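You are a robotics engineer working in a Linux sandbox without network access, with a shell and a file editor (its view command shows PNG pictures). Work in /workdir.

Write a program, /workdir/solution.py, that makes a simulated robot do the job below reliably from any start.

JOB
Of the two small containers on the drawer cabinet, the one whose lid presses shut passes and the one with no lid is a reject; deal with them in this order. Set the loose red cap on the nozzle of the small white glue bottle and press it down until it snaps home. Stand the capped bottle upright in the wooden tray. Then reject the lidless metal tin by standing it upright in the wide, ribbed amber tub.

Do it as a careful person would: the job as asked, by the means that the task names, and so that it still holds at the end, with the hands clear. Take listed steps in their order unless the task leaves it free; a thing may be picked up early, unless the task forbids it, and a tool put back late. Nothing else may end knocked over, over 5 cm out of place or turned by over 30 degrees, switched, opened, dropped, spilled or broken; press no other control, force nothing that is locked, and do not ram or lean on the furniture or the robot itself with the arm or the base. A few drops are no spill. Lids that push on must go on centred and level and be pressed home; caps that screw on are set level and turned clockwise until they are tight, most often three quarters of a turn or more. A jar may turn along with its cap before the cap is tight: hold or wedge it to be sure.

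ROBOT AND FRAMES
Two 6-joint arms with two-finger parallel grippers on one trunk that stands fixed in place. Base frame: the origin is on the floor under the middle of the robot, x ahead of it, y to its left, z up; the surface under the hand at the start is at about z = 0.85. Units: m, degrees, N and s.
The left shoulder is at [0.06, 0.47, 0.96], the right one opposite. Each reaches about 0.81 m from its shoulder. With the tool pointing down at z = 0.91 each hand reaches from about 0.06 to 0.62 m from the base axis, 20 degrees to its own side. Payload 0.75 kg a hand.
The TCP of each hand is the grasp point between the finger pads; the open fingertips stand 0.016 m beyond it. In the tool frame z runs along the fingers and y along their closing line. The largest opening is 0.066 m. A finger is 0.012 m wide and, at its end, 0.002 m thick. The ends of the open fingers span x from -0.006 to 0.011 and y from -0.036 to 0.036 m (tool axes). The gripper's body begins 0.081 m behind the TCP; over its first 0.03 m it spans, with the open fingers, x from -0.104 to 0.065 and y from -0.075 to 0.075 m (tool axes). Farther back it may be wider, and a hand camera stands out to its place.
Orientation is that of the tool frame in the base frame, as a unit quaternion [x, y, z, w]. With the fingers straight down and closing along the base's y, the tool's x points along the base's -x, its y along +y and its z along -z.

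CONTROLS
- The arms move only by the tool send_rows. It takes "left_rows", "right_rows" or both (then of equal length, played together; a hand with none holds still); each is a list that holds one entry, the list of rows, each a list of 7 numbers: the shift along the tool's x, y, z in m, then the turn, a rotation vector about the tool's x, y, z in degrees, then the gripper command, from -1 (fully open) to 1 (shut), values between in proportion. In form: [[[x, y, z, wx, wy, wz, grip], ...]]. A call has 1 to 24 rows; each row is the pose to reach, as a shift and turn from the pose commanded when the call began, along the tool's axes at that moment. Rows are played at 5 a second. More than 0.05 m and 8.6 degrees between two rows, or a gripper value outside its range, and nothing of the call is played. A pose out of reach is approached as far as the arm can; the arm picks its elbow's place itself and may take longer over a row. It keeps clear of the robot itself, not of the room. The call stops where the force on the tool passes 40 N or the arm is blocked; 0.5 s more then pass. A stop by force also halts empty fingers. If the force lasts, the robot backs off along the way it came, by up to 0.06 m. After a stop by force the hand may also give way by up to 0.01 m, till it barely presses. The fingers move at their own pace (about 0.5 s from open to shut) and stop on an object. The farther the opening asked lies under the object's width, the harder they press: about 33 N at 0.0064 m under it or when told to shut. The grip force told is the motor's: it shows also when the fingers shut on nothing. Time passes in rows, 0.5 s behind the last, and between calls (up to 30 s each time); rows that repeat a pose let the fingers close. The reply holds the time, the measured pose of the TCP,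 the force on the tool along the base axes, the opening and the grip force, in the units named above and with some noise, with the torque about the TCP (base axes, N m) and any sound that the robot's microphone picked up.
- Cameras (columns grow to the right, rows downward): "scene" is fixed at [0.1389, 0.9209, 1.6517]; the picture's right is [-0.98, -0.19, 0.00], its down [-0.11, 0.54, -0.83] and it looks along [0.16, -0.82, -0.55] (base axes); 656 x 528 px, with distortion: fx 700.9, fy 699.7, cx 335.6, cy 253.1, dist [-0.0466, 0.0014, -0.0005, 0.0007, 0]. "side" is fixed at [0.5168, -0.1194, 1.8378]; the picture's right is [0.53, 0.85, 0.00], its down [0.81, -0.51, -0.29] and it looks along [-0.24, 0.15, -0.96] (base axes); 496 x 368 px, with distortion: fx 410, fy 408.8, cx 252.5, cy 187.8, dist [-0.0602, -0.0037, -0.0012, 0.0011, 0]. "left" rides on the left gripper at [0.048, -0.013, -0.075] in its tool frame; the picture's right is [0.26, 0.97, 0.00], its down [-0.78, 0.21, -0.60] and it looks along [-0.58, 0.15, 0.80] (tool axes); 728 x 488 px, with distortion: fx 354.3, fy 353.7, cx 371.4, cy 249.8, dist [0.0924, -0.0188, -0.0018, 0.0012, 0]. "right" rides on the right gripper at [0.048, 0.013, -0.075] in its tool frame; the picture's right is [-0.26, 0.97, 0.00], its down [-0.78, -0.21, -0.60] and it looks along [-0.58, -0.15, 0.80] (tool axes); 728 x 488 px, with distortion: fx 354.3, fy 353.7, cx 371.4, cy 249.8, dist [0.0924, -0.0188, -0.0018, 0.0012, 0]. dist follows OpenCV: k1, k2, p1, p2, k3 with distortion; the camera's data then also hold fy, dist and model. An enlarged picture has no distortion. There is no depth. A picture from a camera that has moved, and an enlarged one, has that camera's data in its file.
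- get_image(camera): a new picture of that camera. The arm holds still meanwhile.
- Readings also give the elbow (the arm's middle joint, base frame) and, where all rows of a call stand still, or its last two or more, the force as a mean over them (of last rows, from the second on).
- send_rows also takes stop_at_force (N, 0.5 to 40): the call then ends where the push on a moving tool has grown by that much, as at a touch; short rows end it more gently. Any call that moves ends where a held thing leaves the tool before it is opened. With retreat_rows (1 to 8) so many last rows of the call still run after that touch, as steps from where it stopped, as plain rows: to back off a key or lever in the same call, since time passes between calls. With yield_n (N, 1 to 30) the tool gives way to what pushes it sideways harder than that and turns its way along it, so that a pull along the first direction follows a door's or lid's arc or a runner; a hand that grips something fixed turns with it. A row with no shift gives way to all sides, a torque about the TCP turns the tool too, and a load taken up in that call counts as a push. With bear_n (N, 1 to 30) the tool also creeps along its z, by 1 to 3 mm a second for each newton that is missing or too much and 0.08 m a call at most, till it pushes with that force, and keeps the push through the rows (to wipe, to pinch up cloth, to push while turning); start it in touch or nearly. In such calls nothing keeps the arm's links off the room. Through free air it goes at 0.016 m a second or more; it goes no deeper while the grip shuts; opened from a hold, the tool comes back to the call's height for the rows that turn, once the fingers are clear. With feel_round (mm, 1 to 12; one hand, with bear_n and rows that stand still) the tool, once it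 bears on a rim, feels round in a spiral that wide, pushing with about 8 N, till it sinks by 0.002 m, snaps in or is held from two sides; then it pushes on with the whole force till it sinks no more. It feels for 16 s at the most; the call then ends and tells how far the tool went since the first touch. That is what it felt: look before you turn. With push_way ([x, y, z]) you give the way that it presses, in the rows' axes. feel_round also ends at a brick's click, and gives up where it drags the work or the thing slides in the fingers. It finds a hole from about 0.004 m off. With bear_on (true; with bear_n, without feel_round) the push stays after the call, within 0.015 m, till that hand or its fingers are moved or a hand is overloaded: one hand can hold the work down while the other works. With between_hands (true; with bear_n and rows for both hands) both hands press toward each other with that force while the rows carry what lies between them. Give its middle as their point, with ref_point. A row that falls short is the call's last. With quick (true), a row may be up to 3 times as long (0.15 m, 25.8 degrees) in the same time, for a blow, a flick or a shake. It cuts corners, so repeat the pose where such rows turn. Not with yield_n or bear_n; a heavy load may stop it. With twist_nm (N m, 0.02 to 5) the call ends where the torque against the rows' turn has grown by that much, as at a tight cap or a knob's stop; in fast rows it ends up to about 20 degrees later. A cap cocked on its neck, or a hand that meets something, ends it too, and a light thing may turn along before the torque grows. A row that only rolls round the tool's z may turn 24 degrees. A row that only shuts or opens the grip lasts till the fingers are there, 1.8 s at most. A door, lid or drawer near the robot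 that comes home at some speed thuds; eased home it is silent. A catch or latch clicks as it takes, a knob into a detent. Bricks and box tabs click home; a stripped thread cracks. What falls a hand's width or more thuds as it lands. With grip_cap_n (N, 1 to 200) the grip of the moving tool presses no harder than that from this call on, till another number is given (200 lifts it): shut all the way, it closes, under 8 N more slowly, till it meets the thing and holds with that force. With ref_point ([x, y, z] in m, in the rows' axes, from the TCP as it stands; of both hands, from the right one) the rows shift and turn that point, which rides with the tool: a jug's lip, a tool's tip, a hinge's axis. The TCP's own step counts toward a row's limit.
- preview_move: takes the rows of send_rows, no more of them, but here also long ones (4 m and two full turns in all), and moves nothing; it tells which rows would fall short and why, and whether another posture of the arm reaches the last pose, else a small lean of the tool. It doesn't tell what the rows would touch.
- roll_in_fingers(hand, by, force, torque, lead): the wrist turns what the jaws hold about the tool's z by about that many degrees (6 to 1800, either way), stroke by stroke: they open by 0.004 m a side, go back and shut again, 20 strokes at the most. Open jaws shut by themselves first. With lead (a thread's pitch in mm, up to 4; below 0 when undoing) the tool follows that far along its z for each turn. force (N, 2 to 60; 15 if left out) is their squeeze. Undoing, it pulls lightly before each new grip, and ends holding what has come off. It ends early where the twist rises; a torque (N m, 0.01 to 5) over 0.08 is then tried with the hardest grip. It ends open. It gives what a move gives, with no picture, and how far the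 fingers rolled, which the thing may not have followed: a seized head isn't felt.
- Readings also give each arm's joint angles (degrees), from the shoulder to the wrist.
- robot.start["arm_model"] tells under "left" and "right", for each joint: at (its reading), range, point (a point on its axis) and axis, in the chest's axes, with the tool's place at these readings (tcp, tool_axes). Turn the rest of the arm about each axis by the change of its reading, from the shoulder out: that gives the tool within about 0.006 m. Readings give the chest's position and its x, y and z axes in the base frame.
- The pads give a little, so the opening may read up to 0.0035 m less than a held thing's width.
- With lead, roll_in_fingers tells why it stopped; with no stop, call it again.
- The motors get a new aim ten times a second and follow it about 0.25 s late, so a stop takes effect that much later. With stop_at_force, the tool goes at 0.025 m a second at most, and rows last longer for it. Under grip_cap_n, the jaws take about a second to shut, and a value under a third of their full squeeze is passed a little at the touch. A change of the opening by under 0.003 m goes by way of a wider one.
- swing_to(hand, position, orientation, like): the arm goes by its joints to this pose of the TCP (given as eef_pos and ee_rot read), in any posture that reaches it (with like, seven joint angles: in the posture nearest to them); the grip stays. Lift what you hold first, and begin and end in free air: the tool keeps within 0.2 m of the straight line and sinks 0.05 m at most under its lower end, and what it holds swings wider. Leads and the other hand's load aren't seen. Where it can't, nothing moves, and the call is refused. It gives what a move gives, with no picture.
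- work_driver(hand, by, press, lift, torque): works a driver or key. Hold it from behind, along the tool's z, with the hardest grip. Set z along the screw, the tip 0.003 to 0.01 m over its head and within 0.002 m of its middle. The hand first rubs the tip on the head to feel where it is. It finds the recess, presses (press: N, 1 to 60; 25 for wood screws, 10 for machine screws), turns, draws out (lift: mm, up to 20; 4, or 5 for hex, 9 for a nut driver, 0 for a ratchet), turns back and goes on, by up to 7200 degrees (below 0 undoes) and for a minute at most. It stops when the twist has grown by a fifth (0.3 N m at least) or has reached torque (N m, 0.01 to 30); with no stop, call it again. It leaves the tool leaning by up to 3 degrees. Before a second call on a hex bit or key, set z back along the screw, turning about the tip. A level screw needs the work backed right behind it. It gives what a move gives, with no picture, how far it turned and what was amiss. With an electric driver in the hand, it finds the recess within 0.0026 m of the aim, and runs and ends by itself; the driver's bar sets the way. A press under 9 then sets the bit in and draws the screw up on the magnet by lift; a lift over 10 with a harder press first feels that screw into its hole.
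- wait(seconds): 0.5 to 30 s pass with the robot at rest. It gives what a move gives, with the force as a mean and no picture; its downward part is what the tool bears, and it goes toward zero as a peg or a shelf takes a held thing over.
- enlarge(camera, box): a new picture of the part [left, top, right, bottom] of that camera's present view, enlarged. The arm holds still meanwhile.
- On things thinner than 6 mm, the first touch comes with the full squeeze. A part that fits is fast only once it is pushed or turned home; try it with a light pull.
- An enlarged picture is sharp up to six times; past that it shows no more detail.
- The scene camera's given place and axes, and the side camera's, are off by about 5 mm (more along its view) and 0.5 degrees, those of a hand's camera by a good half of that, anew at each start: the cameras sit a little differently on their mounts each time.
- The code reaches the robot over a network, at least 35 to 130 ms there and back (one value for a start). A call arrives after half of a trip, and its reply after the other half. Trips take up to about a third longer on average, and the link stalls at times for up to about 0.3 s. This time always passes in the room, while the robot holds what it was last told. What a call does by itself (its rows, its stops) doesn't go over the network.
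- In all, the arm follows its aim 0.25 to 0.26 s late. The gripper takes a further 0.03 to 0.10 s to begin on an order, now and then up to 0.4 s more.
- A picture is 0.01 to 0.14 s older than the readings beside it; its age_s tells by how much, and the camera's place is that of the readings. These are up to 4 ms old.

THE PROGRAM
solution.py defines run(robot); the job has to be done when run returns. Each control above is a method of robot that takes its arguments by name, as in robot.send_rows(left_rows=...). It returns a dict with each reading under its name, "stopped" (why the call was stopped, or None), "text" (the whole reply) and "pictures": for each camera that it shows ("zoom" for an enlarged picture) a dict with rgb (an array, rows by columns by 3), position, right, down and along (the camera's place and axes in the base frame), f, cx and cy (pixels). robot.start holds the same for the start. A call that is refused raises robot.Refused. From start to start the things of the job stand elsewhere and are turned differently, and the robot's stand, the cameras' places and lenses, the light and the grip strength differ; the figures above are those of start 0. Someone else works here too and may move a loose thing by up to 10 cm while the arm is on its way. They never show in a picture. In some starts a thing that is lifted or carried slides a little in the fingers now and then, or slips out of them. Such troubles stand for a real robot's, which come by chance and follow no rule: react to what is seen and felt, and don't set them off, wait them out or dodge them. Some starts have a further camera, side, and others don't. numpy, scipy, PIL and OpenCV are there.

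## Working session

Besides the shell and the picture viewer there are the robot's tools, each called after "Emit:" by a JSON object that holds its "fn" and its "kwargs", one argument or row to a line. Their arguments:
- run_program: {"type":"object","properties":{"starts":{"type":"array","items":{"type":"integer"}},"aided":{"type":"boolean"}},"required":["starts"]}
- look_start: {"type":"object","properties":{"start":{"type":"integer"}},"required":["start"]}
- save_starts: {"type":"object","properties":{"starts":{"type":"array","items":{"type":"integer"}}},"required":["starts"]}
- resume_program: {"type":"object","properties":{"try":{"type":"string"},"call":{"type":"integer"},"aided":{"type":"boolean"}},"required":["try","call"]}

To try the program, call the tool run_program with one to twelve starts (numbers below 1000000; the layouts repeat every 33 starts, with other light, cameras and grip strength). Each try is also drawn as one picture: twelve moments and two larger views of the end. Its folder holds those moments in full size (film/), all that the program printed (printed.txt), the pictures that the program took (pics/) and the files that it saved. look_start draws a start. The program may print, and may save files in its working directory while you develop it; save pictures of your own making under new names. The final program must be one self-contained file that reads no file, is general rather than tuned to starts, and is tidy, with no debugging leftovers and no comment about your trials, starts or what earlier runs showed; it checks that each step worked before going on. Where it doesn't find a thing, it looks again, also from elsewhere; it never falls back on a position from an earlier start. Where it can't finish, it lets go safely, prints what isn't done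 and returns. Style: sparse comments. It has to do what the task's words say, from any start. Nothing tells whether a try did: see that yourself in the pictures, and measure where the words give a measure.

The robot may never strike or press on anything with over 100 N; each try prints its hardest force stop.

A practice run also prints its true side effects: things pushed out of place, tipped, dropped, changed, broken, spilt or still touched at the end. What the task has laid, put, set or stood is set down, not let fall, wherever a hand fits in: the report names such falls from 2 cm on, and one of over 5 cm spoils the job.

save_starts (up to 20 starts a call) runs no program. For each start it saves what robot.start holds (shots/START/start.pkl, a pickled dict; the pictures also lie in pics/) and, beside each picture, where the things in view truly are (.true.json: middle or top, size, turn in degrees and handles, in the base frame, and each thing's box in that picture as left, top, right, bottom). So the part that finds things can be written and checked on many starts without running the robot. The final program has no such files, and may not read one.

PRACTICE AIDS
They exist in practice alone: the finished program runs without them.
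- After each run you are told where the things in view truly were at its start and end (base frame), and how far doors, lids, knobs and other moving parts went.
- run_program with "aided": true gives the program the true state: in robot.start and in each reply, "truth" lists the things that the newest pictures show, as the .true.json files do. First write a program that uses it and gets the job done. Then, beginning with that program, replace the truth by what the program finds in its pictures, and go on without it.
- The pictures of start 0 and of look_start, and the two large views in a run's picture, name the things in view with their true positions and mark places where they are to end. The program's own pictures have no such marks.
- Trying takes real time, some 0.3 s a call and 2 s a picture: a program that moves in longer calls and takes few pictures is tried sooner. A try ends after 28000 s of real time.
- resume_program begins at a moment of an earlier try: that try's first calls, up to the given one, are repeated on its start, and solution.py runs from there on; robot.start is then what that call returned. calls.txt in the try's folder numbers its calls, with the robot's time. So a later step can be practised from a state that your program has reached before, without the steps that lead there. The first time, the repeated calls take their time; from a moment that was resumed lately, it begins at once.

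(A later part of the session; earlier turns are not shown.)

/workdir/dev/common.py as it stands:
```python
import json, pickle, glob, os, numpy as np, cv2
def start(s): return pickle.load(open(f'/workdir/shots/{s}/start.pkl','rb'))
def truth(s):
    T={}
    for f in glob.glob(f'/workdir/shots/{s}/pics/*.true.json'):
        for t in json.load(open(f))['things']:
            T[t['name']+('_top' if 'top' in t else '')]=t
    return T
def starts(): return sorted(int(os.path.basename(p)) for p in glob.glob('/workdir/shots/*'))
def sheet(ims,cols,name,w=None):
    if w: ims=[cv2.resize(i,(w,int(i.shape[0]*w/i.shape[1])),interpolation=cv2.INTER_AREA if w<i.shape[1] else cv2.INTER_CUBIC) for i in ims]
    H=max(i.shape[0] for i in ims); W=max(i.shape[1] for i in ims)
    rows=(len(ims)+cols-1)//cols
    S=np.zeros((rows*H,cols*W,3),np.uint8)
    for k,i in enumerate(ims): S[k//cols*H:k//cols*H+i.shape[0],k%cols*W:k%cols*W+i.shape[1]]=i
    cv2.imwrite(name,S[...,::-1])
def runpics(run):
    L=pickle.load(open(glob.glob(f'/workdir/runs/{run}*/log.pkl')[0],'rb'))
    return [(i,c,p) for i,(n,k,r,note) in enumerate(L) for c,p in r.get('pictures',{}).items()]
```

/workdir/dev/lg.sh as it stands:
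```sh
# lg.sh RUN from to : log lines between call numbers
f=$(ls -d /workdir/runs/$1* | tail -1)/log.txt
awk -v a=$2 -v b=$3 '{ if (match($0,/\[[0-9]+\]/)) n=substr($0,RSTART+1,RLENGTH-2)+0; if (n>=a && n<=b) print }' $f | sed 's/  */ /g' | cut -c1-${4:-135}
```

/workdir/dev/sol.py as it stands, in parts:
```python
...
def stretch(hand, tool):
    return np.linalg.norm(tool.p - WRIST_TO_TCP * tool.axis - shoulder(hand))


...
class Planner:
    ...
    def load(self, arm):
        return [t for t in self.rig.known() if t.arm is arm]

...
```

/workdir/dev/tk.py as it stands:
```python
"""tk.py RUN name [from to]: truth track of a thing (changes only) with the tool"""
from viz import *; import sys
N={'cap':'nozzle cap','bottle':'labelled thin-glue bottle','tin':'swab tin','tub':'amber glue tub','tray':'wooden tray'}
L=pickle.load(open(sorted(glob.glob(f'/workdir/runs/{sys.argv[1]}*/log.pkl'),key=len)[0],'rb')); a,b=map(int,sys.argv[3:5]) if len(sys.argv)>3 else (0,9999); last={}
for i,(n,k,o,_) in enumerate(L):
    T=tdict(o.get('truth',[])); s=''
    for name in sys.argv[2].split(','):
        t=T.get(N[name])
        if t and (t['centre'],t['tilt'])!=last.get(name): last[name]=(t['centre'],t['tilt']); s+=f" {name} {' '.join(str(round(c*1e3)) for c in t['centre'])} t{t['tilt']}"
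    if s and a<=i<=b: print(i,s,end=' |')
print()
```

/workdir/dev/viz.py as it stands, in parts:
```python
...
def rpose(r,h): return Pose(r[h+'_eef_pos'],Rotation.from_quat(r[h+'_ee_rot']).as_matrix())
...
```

View /workdir/runs/015_start7/film.png

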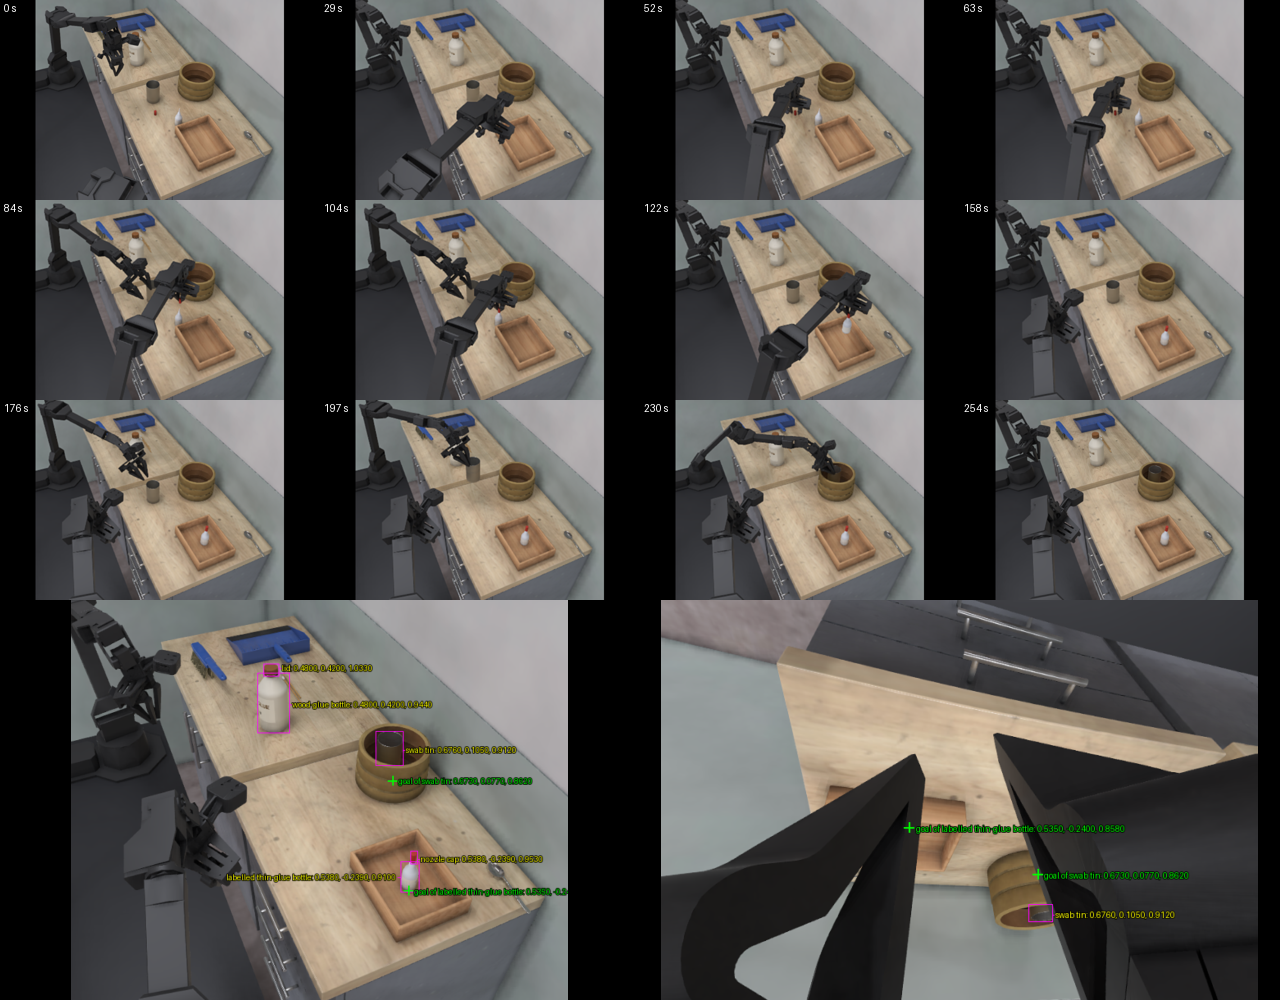

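```bash
cd /workdir/dev && export OMP_NUM_THREADS=1 && cat viz.py | head -40; cat > t_stop.py <<'E'
from viz import *; import sys
L=pickle.load(open(sorted(glob.glob(f'/workdir/runs/{sys.argv[1]}*/log.pkl'),key=len)[0],'rb')); h=sys.argv[2]
for i in range(int(sys.argv[3]),int(sys.argv[4])+1):
    n,k,o,_=L[i]
    if h+'_eef_pos' not in o: continue
    p=rpose(o,h); print(i,n,np.round(p.p,3),'str %.3f'%stretch(h,p),np.round(np.delete(o[h+'_joint angles'],2),1),'F',o[h+'_force'],o.get(h+'_mean force'),'T',o[h+'_wrist_torque'],bool(o.get('stopped')))
E
python t_stop.py 015_start7 left 79 105; python tk.py 015_start7 tin,tub 79 112
```

```text
from common import *
import sol
from sol import *
np.set_printoptions(precision=2,suppress=True,linewidth=200)
NAMES={'cap':('nozzle cap',.012),'bottle':('labelled thin-glue bottle',.052),'tin':('swab tin',.05),'tub':('wax tub_top',.012),'tray':('wooden tray_top',.008)}
SH={s.name:s for s in (CAP,BOTTLE,TIN,TUB,TRAY)}
def tpose(T,n):
    t=T[NAMES[n][0]]; return Pose([*t.get('centre',t.get('top'))[:2],.85])
def tdict(lst): return {t['name']+('_top' if 'top' in t else ''):t for t in lst}
def draw(view,items,k=1,crop=None,size=500,mask=True):
    im=view.rgb.copy(); o=np.zeros(2)
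    if mask: im[view.open<1]=im[view.open<1]//2+np.array([0,0,70],np.uint8)
    if crop is not None:
        px=view.project(crop[1](crop[0].hull())); c=(px.min(0)+px.max(0))/2; h=np.ptp(px,axis=0).max()*.62+3; k=size/2/h; o=c-h
        im=cv2.warpAffine(im,np.array([[k,0,-k*o[0]],[0,k,-k*o[1]]]),(size,size),flags=cv2.INTER_CUBIC)
    elif k!=1: im=cv2.warpAffine(im,np.array([[k,0,0],[0,k,0]],float),tuple((view.size*k).astype(int)),flags=cv2.INTER_CUBIC)
    for sh,pose,*col in items:
        for u,v in (outline(view,sh,pose,[])[1]-o)*k: cv2.circle(im,(int(u*16),int(v*16)),18,col[0] if col else (0,255,0),-1,cv2.LINE_AA,4)
    return im
def loadlog(run): return pickle.load(open(sorted(glob.glob(f'/workdir/runs/{run}*/log.pkl'))[0],'rb'))
def rpose(r,h): return Pose(r[h+'_eef_pos'],Rotation.from_quat(r[h+'_ee_rot']).as_matrix())
def mkview(r,cam,pic=None,wood=None):
    v=View(pic or r['pictures'][cam],wood)
    for h in SIDE:
        tool=rpose(r,h); own=h==cam
        for k,part in enumerate(hand_parts(h,r[h+'_gripper_width'])):
            if not own or k<2: v.hide(tool(part),0.002 if own else 0.004)
        if not own:
            for c,rad in zip(*arm_balls(h,np.array(r[h+'_joint angles'])[[0,1,3,4,5,6]])):
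                v.hide(c+block(*[(-.55*rad,.55*rad)]*3),0)
    return v
class Group:
    name='group'
    def __init__(s,items): s.items=items; s.height=0; s.radius=1
    def edges(s,eye):
        P,N=[],[]
        for sh,pose in s.items:
            p,n=sh.edges(pose.inv()(eye)); p=pose(p); k=~hidden(p,eye,s.items)
            if sh is CAP: k&=np.arange(len(k))%3==0
            P.append(p[k]); N.append(n[k]@pose.R.T)
79 send_rows [0.42 0.07 0.96] str 0.406 [ 42.9  13.2 107.1  51.1  18.1 -63.1] F [-3.0, 1.4, 0.0] [-3.64, 1.44, -0.47] T [-0.07, -0.2, 0.21] False
80 send_rows [0.41 0.07 0.97] str 0.412 [ 42.9  11.7 105.7  43.4  20.6 -55.1] F [-2.7, 0.8, -3.8] None T [-0.07, -0.05, 0.1] False
82 send_rows [0.41 0.08 1.1 ] str 0.472 [ 42.8   5.2  89.   20.6  41.2 -29.6] F [-6.8, 6.5, -9.1] None T [-0.29, -0.19, 0.14] False
83 send_rows [0.63 0.07 1.1 ] str 0.589 [35.3 40.3 37.9 -3.4 46.6  4.8] F [9.0, -6.5, 4.2] None T [0.25, 0.37, 0.03] False
84 send_rows [0.64 0.07 1.09] str 0.589 [35.2 40.3 38.5 -3.1 45.9  4.8] F [6.1, -5.0, 4.1] None T [0.26, 0.35, 0.01] True
85 swing_to [0.64 0.07 1.09] str 0.589 [35.2 40.3 38.5 -3.1 45.9  4.8] F [7.5, -5.0, 2.3] None T [0.06, 0.07, -0.03] False
87 send_rows [0.64 0.08 1.09] str 0.588 [35.3 40.2 38.5 -4.3 46.6  5.5] F [16.1, -11.6, 6.8] None T [0.21, 0.33, 0.01] False
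91 send_rows [0.64 0.09 1.09] str 0.588 [ 31.4  39.9  38.9  10.   47.5 -13. ] F [7.0, -4.0, 4.9] None T [0.33, 0.3, -0.04] True
92 swing_to [0.64 0.09 1.09] str 0.588 [ 31.4  39.9  39.   10.   47.4 -13. ] F [8.7, -4.0, 3.1] None T [0.13, 0.07, -0.01] False
94 send_rows [0.64 0.09 1.1 ] str 0.589 [ 31.4  39.9  38.4   9.5  47.4 -12.7] F [1.4, -1.6, -0.8] None T [-0.14, -0.36, 0.08] False
98 send_rows [0.64 0.09 1.09] str 0.588 [ 31.4  40.2  39.    9.1  47.8 -12.6] F [3.5, -1.2, 0.8] None T [0.19, 0.25, -0.06] False
100 send_rows [0.65 0.08 0.97] str 0.579 [ 31.4  47.1  45.8  10.9  40.5 -14.7] F [16.9, -11.0, 0.7] None T [-0.06, 0.14, -0.05] False
102 send_rows [0.65 0.08 0.97] str 0.576 [ 31.4  46.7  47.4  11.4  38.4 -15.5] F [19.8, -12.4, 4.1] None T [0.31, 0.13, 0.0] False
103 send_rows [0.65 0.08 0.97] str 0.576 [ 31.4  46.7  47.3  11.7  38.5 -15.9] F [-26.0, 14.7, -6.4] None T [-0.25, -0.24, 0.04] False
104 send_rows [0.65 0.08 0.97] str 0.576 [ 31.3  46.7  47.2  11.8  38.6 -15.9] F [11.4, -7.2, 4.0] [8.83, -5.59, 2.84] T [0.28, 0.29, -0.05] False
105 send_rows [0.63 0.1  1.01] str 0.569 [ 31.   39.6  51.3  11.3  41.9 -15.2] F [-16.9, 8.5, -8.1] None T [-0.08, -0.4, 0.04] False
79  tin 449 92 901 t2 |80  tin 447 93 916 t2 |82  tin 445 92 1041 t1 |83  tin 661 96 1042 t7 |84  tin 662 96 1039 t7 |87  tin 661 99 1038 t6 |89  tin 661 99 1037 t6 |91  tin 669 106 1038 t6 |94  tin 671 107 1043 t7 |96  tin 670 107 1043 t7 |98  tin 669 109 1033 t6 |99  tin 670 109 1034 t6 |100  tin 674 105 914 t1 |102  tin 676 105 912 t1 |103  tin 676 105 913 t1 |104  tin 676 105 912 t0 |
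```

Emit:
{"fn": "run_program", "kwargs": {
  "starts": [0,9,10,11,12,13],
  "aided": true
}}

```text
start 0: the program ran to its end; ended at 299 s after 134 calls; force stops 0; side effects: none; picture: runs/016_start0/film.png
truly, at the start (base frame, m): labelled thin-glue bottle middle [0.306, 0.008, 0.902], turned -41.0 degrees; wooden tray top [0.435, -0.19, 0.858], turned 88.0 degrees; swab tin middle [0.33, 0.156, 0.9], turned 150.0 degrees; wax tub top [0.562, 0.107, 0.862], turned 56.0 degrees; nozzle cap middle [0.315, 0.05, 0.862], turned 90.0 degrees; wooden tray middle [0.435, -0.19, 0.875], turned 90.0 degrees; amber glue tub middle [0.562, 0.107, 0.907], turned 56.0 degrees; lid middle [0.48, 0.47, 1.033], turned -100.0 degrees; top abrasives cabinet drawer middle [0.471, -0.03, 0.719], slid to 0.0 (shut 0.0, open 0.385)
truly, at the end (base frame, m): labelled thin-glue bottle middle [0.436, -0.189, 0.91], turned -61.0 degrees; wooden tray top [0.435, -0.19, 0.858], turned 88.0 degrees; swab tin middle [0.577, 0.116, 0.912], turned 151.0 degrees; wax tub top [0.564, 0.105, 0.862], turned 56.0 degrees; nozzle cap middle [0.436, -0.189, 0.953], turned 79.0 degrees; wooden tray middle [0.435, -0.19, 0.875], turned 90.0 degrees; lid middle [0.48, 0.47, 1.033], turned -100.0 degrees; wood-glue bottle middle [0.48, 0.47, 0.944], turned -100.0 degrees
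truly, parts that move: top abrasives cabinet drawer slides from 0 (shut) to 385 (open) mm: 0 at the start, 0 to 0 on the way, 0 at the end; second abrasives cabinet drawer slides from 0 (shut) to 385 (open) mm: 0 at the start, 0 to 0 on the way, 0 at the end
[49] SOUND snap

start 9: the program ran to its end; ended at 236 s after 95 calls; force stops 0; side effects: none; picture: runs/016_start9/film.png
truly, at the start (base frame, m): labelled thin-glue bottle middle [0.392, 0.11, 0.902], turned 14.0 degrees; wooden tray top [0.48, -0.201, 0.858], turned 88.0 degrees; swab tin middle [0.314, 0.151, 0.9], turned 11.0 degrees; wax tub top [0.538, 0.13, 0.862], turned -5.0 degrees; nozzle cap middle [0.36, 0.039, 0.862], turned 90.0 degrees; lid middle [0.48, 0.42, 1.033], turned -100.0 degrees; amber glue tub middle [0.538, 0.13, 0.907], turned -5.0 degrees; wood-glue bottle middle [0.48, 0.42, 0.944], turned -100.0 degrees; wooden tray middle [0.48, -0.201, 0.875], turned 90.0 degrees
truly, at the end (base frame, m): labelled thin-glue bottle middle [0.479, -0.199, 0.91], turned -16.0 degrees; wooden tray top [0.48, -0.201, 0.858], turned 88.0 degrees; swab tin middle [0.548, 0.12, 0.912], turned 42.0 degrees; wax tub top [0.538, 0.13, 0.862], turned -5.0 degrees; nozzle cap middle [0.479, -0.199, 0.953], turned 59.0 degrees; lid middle [0.48, 0.42, 1.033], turned -100.0 degrees; wooden tray middle [0.48, -0.201, 0.875], turned 90.0 degrees; wood-glue bottle middle [0.48, 0.42, 0.944], turned -100.0 degrees
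truly, parts that move: top abrasives cabinet drawer slides from 0 (shut) to 385 (open) mm: 0 at the start, 0 to 0 on the way, 0 at the end; second abrasives cabinet drawer slides from 0 (shut) to 385 (open) mm: 0 at the start, 0 to 0 on the way, 0 at the end
[40] SOUND snap

start 10: the program ran to its end; ended at 224 s after 97 calls; force stops 0; side effects: none; picture: runs/016_start10/film.png
truly, at the start (base frame, m): labelled thin-glue bottle middle [0.367, -0.056, 0.902], turned -69.0 degrees; wooden tray top [0.53, -0.251, 0.858], turned 88.0 degrees; swab tin middle [0.403, 0.12, 0.9], turned 95.0 degrees; wax tub top [0.583, 0.066, 0.862], turned 15.0 degrees; nozzle cap middle [0.41, -0.011, 0.862], turned 90.0 degrees; lid middle [0.53, 0.37, 1.033], turned -100.0 degrees; amber glue tub middle [0.583, 0.066, 0.907], turned 15.0 degrees; wooden tray middle [0.53, -0.251, 0.875], turned 90.0 degrees; wood-glue bottle middle [0.53, 0.37, 0.944], turned -100.0 degrees
truly, at the end (base frame, m): labelled thin-glue bottle middle [0.532, -0.25, 0.91], turned -99.0 degrees; wooden tray top [0.53, -0.251, 0.858], turned 88.0 degrees; swab tin middle [0.584, 0.074, 0.912], turned 100.0 degrees; wax tub top [0.583, 0.066, 0.862], turned 15.0 degrees; lid middle [0.53, 0.37, 1.033], turned -100.0 degrees; nozzle cap middle [0.532, -0.25, 0.953], turned 80.0 degrees; wood-glue bottle middle [0.53, 0.37, 0.944], turned -100.0 degrees; wooden tray middle [0.53, -0.251, 0.875], turned 90.0 degrees
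truly, parts that move: top abrasives cabinet drawer slides from 0 (shut) to 385 (open) mm: 0 at the start, 0 to 0 on the way, 0 at the end; second abrasives cabinet drawer slides from 0 (shut) to 385 (open) mm: 0 at the start, 0 to 0 on the way, 0 at the end
[39] SOUND snap

start 11: the program ran to its end; ended at 219 s after 97 calls; force stops 0; side effects: none; picture: runs/016_start11/film.png
truly, at the start (base frame, m): labelled thin-glue bottle middle [0.438, 0.088, 0.902], turned 109.0 degrees; wooden tray top [0.48, -0.218, 0.858], turned 88.0 degrees; swab tin middle [0.357, 0.118, 0.9], turned 142.0 degrees; wax tub top [0.603, 0.011, 0.862], turned 98.0 degrees; nozzle cap middle [0.36, 0.022, 0.862], turned 90.0 degrees; wooden tray middle [0.48, -0.218, 0.875], turned 90.0 degrees; lid middle [0.48, 0.37, 1.033], turned -100.0 degrees; wood-glue bottle middle [0.48, 0.37, 0.944], turned -100.0 degrees; amber glue tub middle [0.603, 0.011, 0.907], turned 98.0 degrees; top abrasives cabinet drawer middle [0.471, -0.13, 0.719], slid to 0.0 (shut 0.0, open 0.385)
truly, at the end (base frame, m): labelled thin-glue bottle middle [0.482, -0.214, 0.91], turned 78.0 degrees; wooden tray top [0.48, -0.218, 0.858], turned 88.0 degrees; swab tin middle [0.577, 0.01, 0.912], turned 143.0 degrees; wax tub top [0.603, 0.011, 0.862], turned 98.0 degrees; lid middle [0.48, 0.37, 1.033], turned -100.0 degrees; nozzle cap middle [0.482, -0.214, 0.953], turned 59.0 degrees; wood-glue bottle middle [0.48, 0.37, 0.944], turned -100.0 degrees; wooden tray middle [0.48, -0.218, 0.875], turned 90.0 degrees
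truly, parts that move: top abrasives cabinet drawer slides from 0 (shut) to 385 (open) mm: 0 at the start, 0 to 0 on the way, 0 at the end; second abrasives cabinet drawer slides from 0 (shut) to 385 (open) mm: 0 at the start, 0 to 0 on the way, 0 at the end
[43] SOUND snap

start 12: the program ran to its end; ended at 419 s after 239 calls; force stops 0; side effects: none; picture: runs/016_start12/film.png
truly, at the start (base frame, m): labelled thin-glue bottle middle [0.324, -0.072, 0.902], turned -36.0 degrees; wooden tray top [0.524, -0.24, 0.858], turned 88.0 degrees; swab tin middle [0.303, 0.131, 0.9], turned 15.0 degrees; wax tub top [0.545, 0.007, 0.862], turned 179.0 degrees; nozzle cap middle [0.404, 0.0, 0.862], turned 90.0 degrees; amber glue tub middle [0.545, 0.007, 0.907], turned 179.0 degrees; wooden tray middle [0.524, -0.24, 0.875], turned 90.0 degrees; lid middle [0.48, 0.42, 1.033], turned -100.0 degrees; top abrasives cabinet drawer middle [0.471, -0.08, 0.719], slid to 0.0 (shut 0.0, open 0.385); wood-glue bottle middle [0.48, 0.42, 0.944], turned -100.0 degrees
truly, at the end (base frame, m): labelled thin-glue bottle middle [0.528, -0.239, 0.91], turned -56.0 degrees; wooden tray top [0.524, -0.24, 0.858], turned 88.0 degrees; swab tin middle [0.55, -0.011, 0.912], turned 41.0 degrees; wax tub top [0.545, 0.007, 0.862], turned 179.0 degrees; lid middle [0.48, 0.42, 1.033], turned -100.0 degrees; nozzle cap middle [0.528, -0.239, 0.953], turned 89.0 degrees; wood-glue bottle middle [0.48, 0.42, 0.944], turned -100.0 degrees
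truly, parts that move: top abrasives cabinet drawer slides from 0 (shut) to 385 (open) mm: 0 at the start, 0 to 0 on the way, 0 at the end; second abrasives cabinet drawer slides from 0 (shut) to 385 (open) mm: 0 at the start, 0 to 0 on the way, 0 at the end
[36] Trouble: the cap has not snapped home
[57] Trouble: the cap has not snapped home
[109] Trouble: the cap has not snapped home
[154] Trouble: the cap has not snapped home
[178] SOUND snap

start 13: the program ran to its end; ended at 320 s after 143 calls; force stops 0; side effects: none; picture: runs/016_start13/film.png
truly, at the start (base frame, m): labelled thin-glue bottle middle [0.31, 0.054, 0.902], turned 38.0 degrees; wooden tray top [0.48, -0.201, 0.858], turned 88.0 degrees; swab tin middle [0.317, 0.141, 0.9], turned -1.0 degrees; wax tub top [0.517, 0.088, 0.862], turned -129.0 degrees; nozzle cap middle [0.36, 0.039, 0.862], turned 90.0 degrees; lid middle [0.48, 0.42, 1.033], turned -100.0 degrees; amber glue tub middle [0.517, 0.088, 0.907], turned -129.0 degrees; wooden tray middle [0.48, -0.201, 0.875], turned 90.0 degrees; wood-glue bottle middle [0.48, 0.42, 0.944], turned -100.0 degrees; top abrasives cabinet drawer middle [0.471, -0.08, 0.719], slid to 0.0 (shut 0.0, open 0.385)
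truly, at the end (base frame, m): labelled thin-glue bottle middle [0.48, -0.198, 0.91], turned 9.0 degrees; wooden tray top [0.48, -0.201, 0.858], turned 88.0 degrees; swab tin middle [0.536, 0.094, 0.912], turned 10.0 degrees; wax tub top [0.517, 0.088, 0.862], turned -129.0 degrees; nozzle cap middle [0.48, -0.198, 0.953], turned 30.0 degrees; lid middle [0.48, 0.42, 1.033], turned -100.0 degrees; wooden tray middle [0.48, -0.201, 0.875], turned 90.0 degrees; wood-glue bottle middle [0.48, 0.42, 0.944], turned -100.0 degrees; amber glue tub middle [0.517, 0.088, 0.907], turned -129.0 degrees
truly, parts that move: top abrasives cabinet drawer slides from 0 (shut) to 385 (open) mm: 0 at the start, 0 to 0 on the way, 0 at the end; second abrasives cabinet drawer slides from 0 (shut) to 385 (open) mm: 0 at the start, 0 to 0 on the way, 0 at the end
[77] SOUND snap
[108] Trouble: the tin has been moved
```

```bash
cd /workdir && export OMP_NUM_THREADS=1 && sh dev/lg.sh 016_start12 0 180 150 | grep -v -E "f354|f70|tub s|tray s|tin s"; cd dev; python tk.py 016_start12 cap,bottle 14 182
```

```text
[0] >> survey t=1
 [2] side f468 bottle s0.77 c0.96 v1.00 miss [ 8. 5.3 25.6] [ 1.6 -1.3 0.6] z1.5
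 [2] side f468 cap s1.00 c0.90 v1.00 miss [ -6.8 -8.9 -54.3] [-1.9 1.4 0. ] z0.4
[2] << survey None tub[ 6.1 -4.8 0.5] tray[12.1 -5.7 -0. ] tin[ 5.1 -6.4 -0. ] bottle[ 6. -6.2 0. ] cap[ 5.6 -6. 0.1]
[2] >> cap_bottle t=20
[2] choose cap 0.0213 right 15.0 [55.2 41.6 63.1 -7.2 61.8 27.8]
[2] >> pick cap t=20
 [6] right f2375 cap s0.99 c1.00 v1.00 miss [ 2. 1. -4.2] [-0.6 0.8 12.1] z1.6
 [9] right f2166 cap s0.94 c1.00 v1.00 miss [ 0.5 0.3 -0.8] [-0.1 0.6 16.1] z0.8
 [12] right f1587 cap s0.99 c1.00 v1.00 miss [0.7 0.9 0. ] [-0.1 1.1 22.3] z1.1
 [15] right f1350 cap s1.00 c1.00 v1.00 miss [ 0.6 0.1 -0.2] [-0.1 1.2 24.5] z0.8
[16] grip 0.0107 0.012 22.3
 [18] right f1427 cap s1.00 c1.00 v0.34 miss [-0.1 -0.3 -0.3] [-0.7 1. 6.2] z0.6
[18] << pick cap None tub[ 8. -1.9 0.6] tray[12.9 -3.6 -0. ] tin[ 6.4 -3.9 -0. ] bottle[ 7.4 -4.1 0. ] cap[ 7. -2.9 0.1]
[18] << cap_bottle None tub[ 8. -1.9 0.6] tray[12.9 -3.6 -0. ] tin[ 6.4 -3.9 -0. ] bottle[ 7.4 -4.1 0. ] cap[ 7. -2.9 0.1]
[18] >> cap_bottle t=29
[18] way_to 0.0218
 [24] right f1501 cap s1.00 c1.00 v0.34 miss [-0.4 -0.5 0.7] [ 0.2 -0.5 5.4] z0.3
 [25] scene f4097 bottle s0.80 c0.99 v1.00 miss [ 3.1 -4.4 7.8] [ 0.4 -0.1 1.1] z1.2
 [26] left f676 bottle s0.86 c0.94 v1.00 miss [-0.1 0.6 0.4] [-0.2 0.1 5.3] z0.7
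 [26] left f676 cap s1.00 c1.00 v0.35 miss [ 4.7 -8.4 -0.5] [-2.6 -1.3 0.1] z1.2
 [27] right f1002 bottle s0.95 c1.00 v0.35 miss [-0.8 -0.8 2. ] [-0.1 -0.1 -0. ] z0.6
[27] seat [ 2.2 1.1 141.2] 0.4076
 [30] right f1501 cap s1.00 c1.00 v0.34 miss [-0.2 -0.2 0.4] [ 0.4 -0.4 5.5] z0.2
 [31] scene f4591 bottle s0.80 c0.99 v0.75 miss [ 2.2 -3. 5.7] [ 0.1 -0.1 2.6] z0.6
 [32] left f825 bottle s0.85 c1.00 v1.00 miss [0.1 0.5 0.4] [-0.3 -0. 7.8] z0.8
 [32] left f825 cap s1.00 c1.00 v0.31 miss [ 4.8 -7.7 -1.2] [-2.4 -1.7 -0.1] z0.7
 [33] right f841 bottle s0.83 c1.00 v0.57 miss [-0.5 0. 0.7] [-0.3 0. 0. ] z0.6
[33] seat [ -0.1 1. 110.1] 0.0396
[34] press 0.097 [ 2.7 3. 102.5] [6.3 7.2 5.7] 
[34] >> pull t=35
 [36] right f884 bottle s0.97 c1.00 v0.35 miss [-0.6 -1.2 2.1] [ 0.1 -0.1 -0. ] z0.7
[36] Trouble: the cap has not snapped home
[36] >> recover t=36
 [38] right f1501 cap s1.00 c1.00 v0.34 miss [-0.1 -0.2 0.3] [-0.2 -0.1 5.4] z0.2
[38] << recover None tub[ 9.1 -2.8 0.6] tray[12.7 -3.9 -0.1] tin[ 7.9 -4.4 -0. ] bottle[ 8.9 -4. 0.1] cap[ 9.8 -3.3 -1.1]
[38] >> cap_bottle t=36
[38] way_to 0.0218
 [44] right f1501 cap s1.00 c1.00 v0.34 miss [-0.2 -0.2 0.4] [-0.1 -0.1 5.4] z0.2
 [45] scene f4141 bottle s0.79 c0.99 v1.00 miss [ 2.4 -3.2 5.8] [ 0.2 -0. 3.7] z0.8
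 [46] left f679 bottle s0.89 c0.94 v1.00 miss [-0. 0.4 0.2] [-0.2 -0.1 -4.9] z0.4
 [46] left f679 cap s1.00 c1.00 v0.33 miss [ 4.7 -8. -0.3] [-2.7 -1. 0. ] z0.9
 [47] right f1007 bottle s0.93 c1.00 v0.38 miss [-0.1 -0.2 -0.1] [ 0.1 -0.1 -0. ] z0.3
[47] seat [ 0.5 1.2 140.2] 0.0707
 [51] right f1501 cap s1.00 c1.00 v0.34 miss [-0.1 -0.1 0.2] [-0. -0.1 5.2] z0.1
 [52] scene f4591 bottle s0.83 c0.99 v0.78 miss [ 1.7 -2.2 4.5] [ 0. -0.1 1.5] z0.5
 [53] left f819 bottle s0.86 c1.00 v1.00 miss [-0.1 0.3 0.1] [-0.5 -0.1 2.7] z0.7
 [53] left f819 cap s1.00 c1.00 v0.31 miss [ 4.8 -8.1 -1.7] [-3. -1.2 -0.1] z0.8
 [54] right f841 bottle s0.86 c1.00 v0.54 miss [-0.4 0.3 -0. ] [-0.8 0.6 -0. ] z1.3
[54] seat [ -0.2 1.1 110.8] 0.1458
[55] press 0.097 [ 1.9 2.1 102.5] [3.7 4.9 5.3] 
[55] >> pull t=42
 [57] right f884 bottle s0.93 c1.00 v0.37 miss [-0.3 -0.6 0.5] [ 0.1 -0.1 0. ] z0.5
[57] Trouble: the cap has not snapped home
[57] >> recover t=43
 [59] right f1501 cap s1.00 c1.00 v0.34 miss [-0.1 -0.1 0.2] [ 0.1 -0.2 5.4] z0.1
[59] << recover None tub[ 9.1 -3.1 0.6] tray[12.3 -3.8 -0.1] tin[ 8.1 -4.6 -0. ] bottle[ 9.2 -3.9 0.1] cap[ 9.6 -3.4 -0.9]
[59] >> cap_bottle t=43
[59] way_to 0.0218
 [65] right f1489 cap s1.00 c1.00 v0.35 miss [-0.1 -0. 0.1] [ 0.1 -0.1 5.8] z0.2
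 [66] scene f4097 bottle s0.80 c0.99 v1.00 miss [ 2.1 -2.7 5. ] [0.2 0. 1. ] z0.8
 [67] left f677 bottle s0.86 c0.94 v1.00 miss [0.2 0.1 0.1] [-0.4 -0.1 5.2] z0.6
 [67] left f677 cap s1.00 c1.00 v0.35 miss [ 4.8 -8.4 -0.4] [-3.1 -1.2 0. ] z1.1
 [68] right f996 bottle s0.96 c1.00 v0.36 miss [-0.6 -0.6 1.3] [ 0.1 -0.1 0. ] z0.5
[68] seat [ 0.1 2.2 140.6] 0.0978
 [70] right f1489 cap s1.00 c1.00 v0.35 miss [ 0.1 0.1 -0.1] [ 0.1 -0.1 5.6] z0.1
 [71] scene f4591 bottle s0.81 c0.99 v0.77 miss [ 1.4 -1.7 3.5] [ 0. -0. 3.3] z0.4
 [72] left f822 bottle s0.83 c1.00 v1.00 miss [0.2 0.2 0. ] [-0.3 0. 10.1] z0.6
 [72] left f822 cap s1.00 c1.00 v0.30 miss [ 4.7 -7.7 -1.4] [-3. -1.3 0. ] z0.7
 [73] right f833 bottle s0.87 c1.00 v0.55 miss [ 0.1 0.4 -0.1] [-0.9 0.6 -0. ] z1.4
[73] seat [ -0.8 1.3 110.9] 0.0291
 [77] right f1489 cap s1.00 c1.00 v0.35 miss [ 0. 0.1 -0.1] [ 0.2 -0.1 5.6] z0.1
 [78] scene f4591 bottle s0.83 c0.99 v0.80 miss [ 1.2 -1.8 3.3] [ 0. -0.1 3.3] z0.4
 [79] left f830 bottle s0.87 c1.00 v1.00 miss [-0.2 0.3 0. ] [-0.2 -0. 9.1] z0.3
 [79] left f830 cap s1.00 c1.00 v0.32 miss [ 4.7 -7. -1.1] [-3.2 -1.5 -0.2] z0.7
 [80] right f849 bottle s0.88 c1.00 v0.57 miss [-0.8 -0.5 1.1] [ 0.4 -0.4 0. ] z1.1
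[80] seat [ 0.1 2. 111. ] 0.2256
 [86] right f1489 cap s1.00 c1.00 v0.35 miss [ 0.1 0.1 -0.2] [ 0.3 -0.1 5.6] z0.1
 [87] scene f4591 bottle s0.81 c0.99 v0.79 miss [ 1.3 -1.6 3.1] [ 0. -0. 2.3] z0.3
 [88] left f833 bottle s0.85 c1.00 v1.00 miss [-0.1 0.4 0.1] [-0.2 -0. 15. ] z0.4
 [88] left f833 cap s1.00 c1.00 v0.32 miss [ 4.5 -7.1 -1.5] [-3. -1.4 -0.1] z0.7
 [89] right f841 bottle s0.88 c1.00 v0.53 miss [ 0.5 0.1 -0.4] [-1.1 0.9 -0. ] z2.0
[89] seat [ -0.4 1.6 110.5] 0.1304
 [95] right f1489 cap s1.00 c1.00 v0.35 miss [ 0.1 0.1 -0.1] [ 0.3 -0.1 5.6] z0.1
 [96] scene f4591 bottle s0.80 c0.99 v0.80 miss [ 1.1 -1.6 2.9] [ 0. -0. 2.6] z0.4
 [97] left f830 bottle s0.85 c1.00 v1.00 miss [-0.1 -0. 0. ] [ 0.1 0. 12.3] z0.2
 [97] left f830 cap s1.00 c1.00 v0.32 miss [ 4.6 -6.9 -1. ] [-3. -1.3 -0. ] z0.8
 [98] right f849 bottle s0.85 c1.00 v0.54 miss [ 0.1 0.4 -0.6] [-1.2 1. -0. ] z2.0
[98] seat [ -0.4 1.2 111.3] 0.0537
 [103] right f1501 cap s1.00 c1.00 v0.35 miss [ 0. 0. -0.1] [ 0.4 -0.1 5.6] z0.1
 [104] scene f4591 bottle s0.81 c0.98 v0.80 miss [ 1. -1.6 2.8] [ 0. -0. 2.8] z0.4
 [105] left f834 bottle s0.85 c1.00 v1.00 miss [-0.1 0.1 -0.1] [-0. -0.1 13.8] z0.3
 [105] left f834 cap s1.00 c1.00 v0.33 miss [ 4.6 -7. -1.4] [-3.1 -1.3 -0.2] z0.7
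 [106] right f841 bottle s0.84 c1.00 v0.54 miss [ 0.1 0.3 -0.3] [-0.9 0.8 -0. ] z1.6
[106] seat [ -0.4 1.8 110.3] 0.0463
[107] press 0.097 [ 2.5 3.1 102.3] [6.3 7.9 5.2] 
[107] >> pull t=58
 [109] right f867 bottle s0.97 c1.00 v0.35 miss [-0.7 -1.3 2.3] [ 0.5 -0.3 0. ] z0.9
[109] Trouble: the cap has not snapped home
[109] >> recover t=59
 [111] right f1501 cap s1.00 c1.00 v0.35 miss [-0. -0. 0.] [ 0.4 -0.2 5.7] z0.1
[111] << recover None tub[ 9.5 -3.4 0.6] tray[12.1 -3.7 -0.1] tin[ 8.2 -4.6 -0. ] bottle[ 9.5 -3.7 0.1] cap[ 9.9 -3.9 -1.2]
[111] >> cap_bottle t=59
[111] way_to 0.0218
 [117] right f1489 cap s1.00 c1.00 v0.35 miss [-0. 0. -0.] [ 0.4 -0.3 5.7] z0.2
 [118] scene f4189 bottle s0.81 c0.99 v1.00 miss [ 1.7 -1.9 3.6] [0.2 0.1 0.4] z0.6
 [119] left f689 bottle s0.90 c0.94 v1.00 miss [ 0.4 -0.4 -0.1] [-0. -0.1 -2.3] z0.3
 [119] left f689 cap s1.00 c1.00 v0.35 miss [ 4.8 -8.7 -0.1] [-2.8 -1. -0.1] z1.2
 [120] right f984 bottle s0.95 c1.00 v0.36 miss [-0.5 -0.3 0.1] [ 0.3 -0.3 0. ] z0.9
[120] seat [ 0.3 1.6 138.8] 0.2604
 [124] right f1489 cap s1.00 c1.00 v0.35 miss [ 0.2 0.1 -0.1] [ 0.4 -0.2 5.4] z0.2
 [125] scene f4591 bottle s0.83 c0.98 v0.85 miss [ 1. -1.1 2.5] [ 0. -0.1 3. ] z0.4
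 [126] left f825 bottle s0.84 c1.00 v1.00 miss [-0.2 0.5 -0.3] [-0.3 -0. 6.8] z0.8
 [126] left f825 cap s0.95 c1.00 v0.30 miss [ 4.9 -7.3 -1.5] [-2.7 -0.7 -0.6] z0.6
 [127] right f829 bottle s0.90 c1.00 v0.53 miss [ 0.7 0.3 -0.7] [-0.9 1.2 -0. ] z2.1
[127] seat [ -0.2 1.2 111. ] 0.1394
 [131] right f1489 cap s1.00 c1.00 v0.34 miss [ 0. 0. -0.] [ 0.5 -0.3 4.9] z0.2
 [132] scene f4609 bottle s0.80 c0.99 v0.86 miss [ 1.3 -1.7 3.2] [-0. -0.1 2. ] z0.4
 [133] left f833 bottle s0.83 c1.00 v1.00 miss [-0.1 -0.2 -0.1] [-0. -0. 1.8] z0.3
 [133] left f833 cap s0.96 c1.00 v0.32 miss [ 5.5 -7.9 -1.5] [-3.5 -0.5 -0.6] z0.8
 [134] right f841 bottle s0.85 c1.00 v0.52 miss [ 0.2 0.4 -0.6] [-0.8 1.2 -0. ] z1.9
[134] seat [ 0.2 1.4 110.5] 0.0468
 [137] right f1501 cap s1.00 c1.00 v0.35 miss [-0. 0. -0.] [ 0.5 -0.3 5.6] z0.2
 [138] scene f4550 bottle s0.84 c0.99 v0.86 miss [ 1.1 -1.5 2.9] [ 0. -0.1 2.8] z0.4
 [139] left f833 bottle s0.85 c1.00 v1.00 miss [-0.1 -0. -0.1] [-0.2 -0.2 4.4] z0.4
 [139] left f833 cap s0.98 c1.00 v0.32 miss [ 5.7 -7.7 -1.3] [-3. -0.7 -0.7] z1.0
 [140] right f841 bottle s0.88 c1.00 v0.57 miss [-0. -0. -0.3] [ 0.6 -0.6 0. ] z1.3
[140] seat [ 0.5 1.6 111.3] 0.0887
 [143] right f1501 cap s1.00 c1.00 v0.35 miss [ 0. 0. -0.] [ 0.5 -0.3 5.5] z0.2
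 [144] scene f4609 bottle s0.83 c0.98 v0.86 miss [ 1.4 -1.7 3.2] [-0. -0.1 1.4] z0.4
 [145] left f830 bottle s0.88 c1.00 v1.00 miss [-0.1 0. -0.1] [-0.1 -0.1 9.6] z0.3
 [145] left f830 cap s0.96 c1.00 v0.33 miss [ 5.3 -7.8 -1.8] [-3. -1. -0.7] z0.8
 [146] right f837 bottle s0.88 c1.00 v0.57 miss [ 0.3 -0.2 -0.1] [ 0.5 -0.6 0. ] z1.2
[146] seat [ 0.4 2.4 110.8] 0.1614
 [148] right f1489 cap s1.00 c1.00 v0.35 miss [-0. -0. 0.] [ 0.6 -0.3 5.2] z0.2
 [149] scene f4550 bottle s0.83 c0.99 v0.86 miss [ 0.8 -1. 2.1] [-0. -0.1 0.7] z0.3
 [150] left f833 bottle s0.86 c1.00 v1.00 miss [0.2 0. 0.3] [-0.2 -0.2 3.7] z0.6
 [150] left f833 cap s0.91 c1.00 v0.31 miss [ 5.8 -8.3 -1.5] [-3.4 -0.5 -0.7] z0.8
 [151] right f837 bottle s0.87 c1.00 v0.57 miss [ 0. 0.1 -0.1] [ 0.5 -0.6 0. ] z1.0
[151] seat [ 0.5 2. 111. ] 0.1418
[152] press 0.097 [ 2.2 3.3 102.5] [ 8.9 11.2 9.2] 
[152] >> pull t=74
 [154] right f849 bottle s0.96 c1.00 v0.34 miss [-0.9 -0.6 2.1] [ 0.3 -0.3 0. ] z0.7
[154] Trouble: the cap has not snapped home
[154] >> recover t=75
 [156] right f1489 cap s1.00 c1.00 v0.35 miss [ 0. 0. -0.1] [ 0.5 -0.6 5.4] z0.2
[156] << recover None tub[ 9.6 -3.5 0.7] tray[12. -3.7 -0.1] tin[ 8.3 -4.8 -0. ] bottle[ 8.7 -5. 0. ] cap[10. -4.2 -1. ]
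[156] >> cap_bottle t=75
[156] way_to 0.0218
 [162] right f1489 cap s1.00 c1.00 v0.35 miss [-0. 0. -0.] [ 0.6 -0.5 5.4] z0.2
 [163] scene f4189 bottle s0.80 c0.99 v1.00 miss [ 1.4 -1.2 2.5] [0.2 0. 5.4] z0.6
 [164] left f689 bottle s0.88 c0.94 v1.00 miss [ 0.3 -0.1 -0.1] [-0.1 -0.1 -8.1] z0.3
 [164] left f689 cap s1.00 c1.00 v0.36 miss [ 5. -8.5 -0.5] [-2.4 -0.9 -0.1] z1.0
 [165] right f979 bottle s0.94 c1.00 v0.37 miss [-0.1 -0. 0.2] [ 0.3 -0.3 0. ] z0.5
[165] seat [ -0.2 1.1 138.8] 0.0446
 [170] right f1489 cap s1.00 c1.00 v0.35 miss [ 0.1 0.1 -0.1] [ 0.6 -0.3 5.1] z0.2
 [171] scene f4595 bottle s0.79 c0.99 v0.85 miss [ 1. -0.9 2.1] [-0. -0.1 2.1] z0.4
 [172] left f821 bottle s0.87 c1.00 v1.00 miss [ 0.4 0.3 -0.2] [-0.3 -0.2 -4.6] z0.9
 [172] left f821 cap s0.93 c1.00 v0.30 miss [ 5.4 -8.2 -1.9] [-2.9 -0.6 -0.7] z0.7
 [173] right f829 bottle s0.91 c1.00 v0.51 miss [ 0.4 0.3 -0.5] [-0.8 1. -0. ] z1.8
[173] seat [ -0.3 0.9 111.2] 0.0412
[174] press 0.097 [ 0.9 -0. 97.6] [6.2 7.7 2.9] 
[175] press 0.089 [-0.1 -0.6 89.9] [ -7.6 -10. -6.1] 
[176] press 0.081 [ 0.3 1.2 82.6] [-5. -5.2 -2.7] 
[177] press 3 [-0.1 0.7 82.5] [3.1 6.3 6.6] 
[178] SOUND snap
[178] press 6 [-0.6 -0.5 81.4] [1.9 4.3 8.5] snap
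[178] >> pull t=83
 [180] right f601 bottle s0.86 c0.73 v0.70 miss [-0.9 -0.4 1.9] [ 0.4 0. -0.9] z0.7
[180] << pull None tub[ 9.8 -3.5 0.7] tray[11.9 -3.7 -0.1] tin[ 8.3 -4.8 0. ] bottle[ 8.3 -5.1 1.3]
[180] << cap_bottle None tub[ 9.8 -3.5 0.7] tray[11.9 -3.7 -0.1] tin[ 8.3 -4.8 0. ] bottle[ 8.3 -5.1 1.3]
[180] way_to 0.0218
[180] >> set_down bottle t=84
16  cap 404 1 862 t0 |17  cap 404 1 881 t0 |19  cap 403 2 938 t1 |20  cap 325 -72 1003 t0 |22  cap 326 -72 1004 t0 |28  cap 324 -71 976 t0 |29  cap 324 -71 973 t0 |34  cap 326 -68 966 t0 bottle 324 -71 902 t1 |35  cap 326 -68 993 t0 bottle 324 -72 902 t0 |38  cap 326 -68 994 t0 |40  cap 323 -72 1001 t1 |41  cap 324 -72 1002 t1 |42  cap 324 -71 1003 t1 |48  cap 325 -71 975 t1 |49  cap 324 -72 974 t1 |50  cap 324 -71 974 t1 |55  cap 325 -68 966 t0 bottle 325 -71 902 t0 |56  cap 325 -68 993 t0 bottle 324 -72 902 t0 |58  cap 325 -68 994 t0 |60  cap 325 -67 994 t0 |61  cap 324 -69 1003 t1 |62  cap 324 -70 1003 t1 |67  cap 324 -70 1004 t1 |69  cap 324 -70 974 t1 |70  cap 323 -70 974 t1 |74  cap 324 -71 974 t1 |75  cap 324 -70 973 t1 |79  cap 324 -70 974 t1 |81  cap 325 -69 974 t1 |82  cap 325 -70 974 t1 |83  cap 325 -69 974 t0 |84  cap 324 -71 973 t1 |85  cap 324 -70 973 t1 |90  cap 324 -71 973 t1 |91  cap 324 -69 974 t0 |92  cap 323 -71 973 t1 |93  cap 324 -70 975 t1 |94  cap 324 -70 974 t1 |99  cap 325 -69 975 t0 |100  cap 323 -70 973 t1 |101  cap 324 -69 973 t1 |102  cap 324 -70 973 t1 |107  cap 327 -67 966 t0 bottle 325 -71 902 t1 |108  cap 326 -68 992 t0 bottle 324 -72 902 t0 |110  cap 326 -67 993 t0 |113  cap 324 -70 1002 t1 |115  cap 325 -70 1002 t1 |119  cap 324 -70 1002 t1 |121  cap 324 -71 974 t1 |124  cap 324 -70 974 t1 |128  cap 325 -71 974 t1 |130  cap 325 -70 973 t1 |134  cap 325 -70 974 t1 |135  cap 325 -69 974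 t1 |136  cap 325 -70 974 t1 |141  cap 325 -69 974 t1 |142  cap 324 -71 973 t1 |143  cap 325 -69 974 t1 |147  cap 325 -70 974 t0 |152  cap 326 -67 966 t1 bottle 325 -71 902 t1 |153  cap 326 -67 993 t1 bottle 325 -71 902 t0 |155  cap 326 -67 994 t1 |158  cap 324 -70 1002 t1 |160  cap 324 -71 1002 t1 |166  cap 325 -69 972 t1 |167  cap 325 -70 972 t1 |168  cap 325 -70 974 t0 |169  cap 325 -71 974 t0 |170  cap 324 -71 974 t0 |171  cap 324 -71 974 t1 |173  cap 324 -70 974 t1 |174  cap 326 -70 961 t0 |175  cap 325 -71 953 t0 |176  cap 325 -69 946 t0 bottle 325 -69 902 t0 |177  cap 325 -69 946 t1 |178  cap 324 -70 945 t1 bottle 325 -70 902 t1 |179  cap 324 -71 972 t0 bottle 324 -71 929 t0 |181  cap 324 -71 973 t0 bottle 324 -71 930 t0 |182  cap 323 -71 1037 t0 bottle 322 -71 994 t0 |
```

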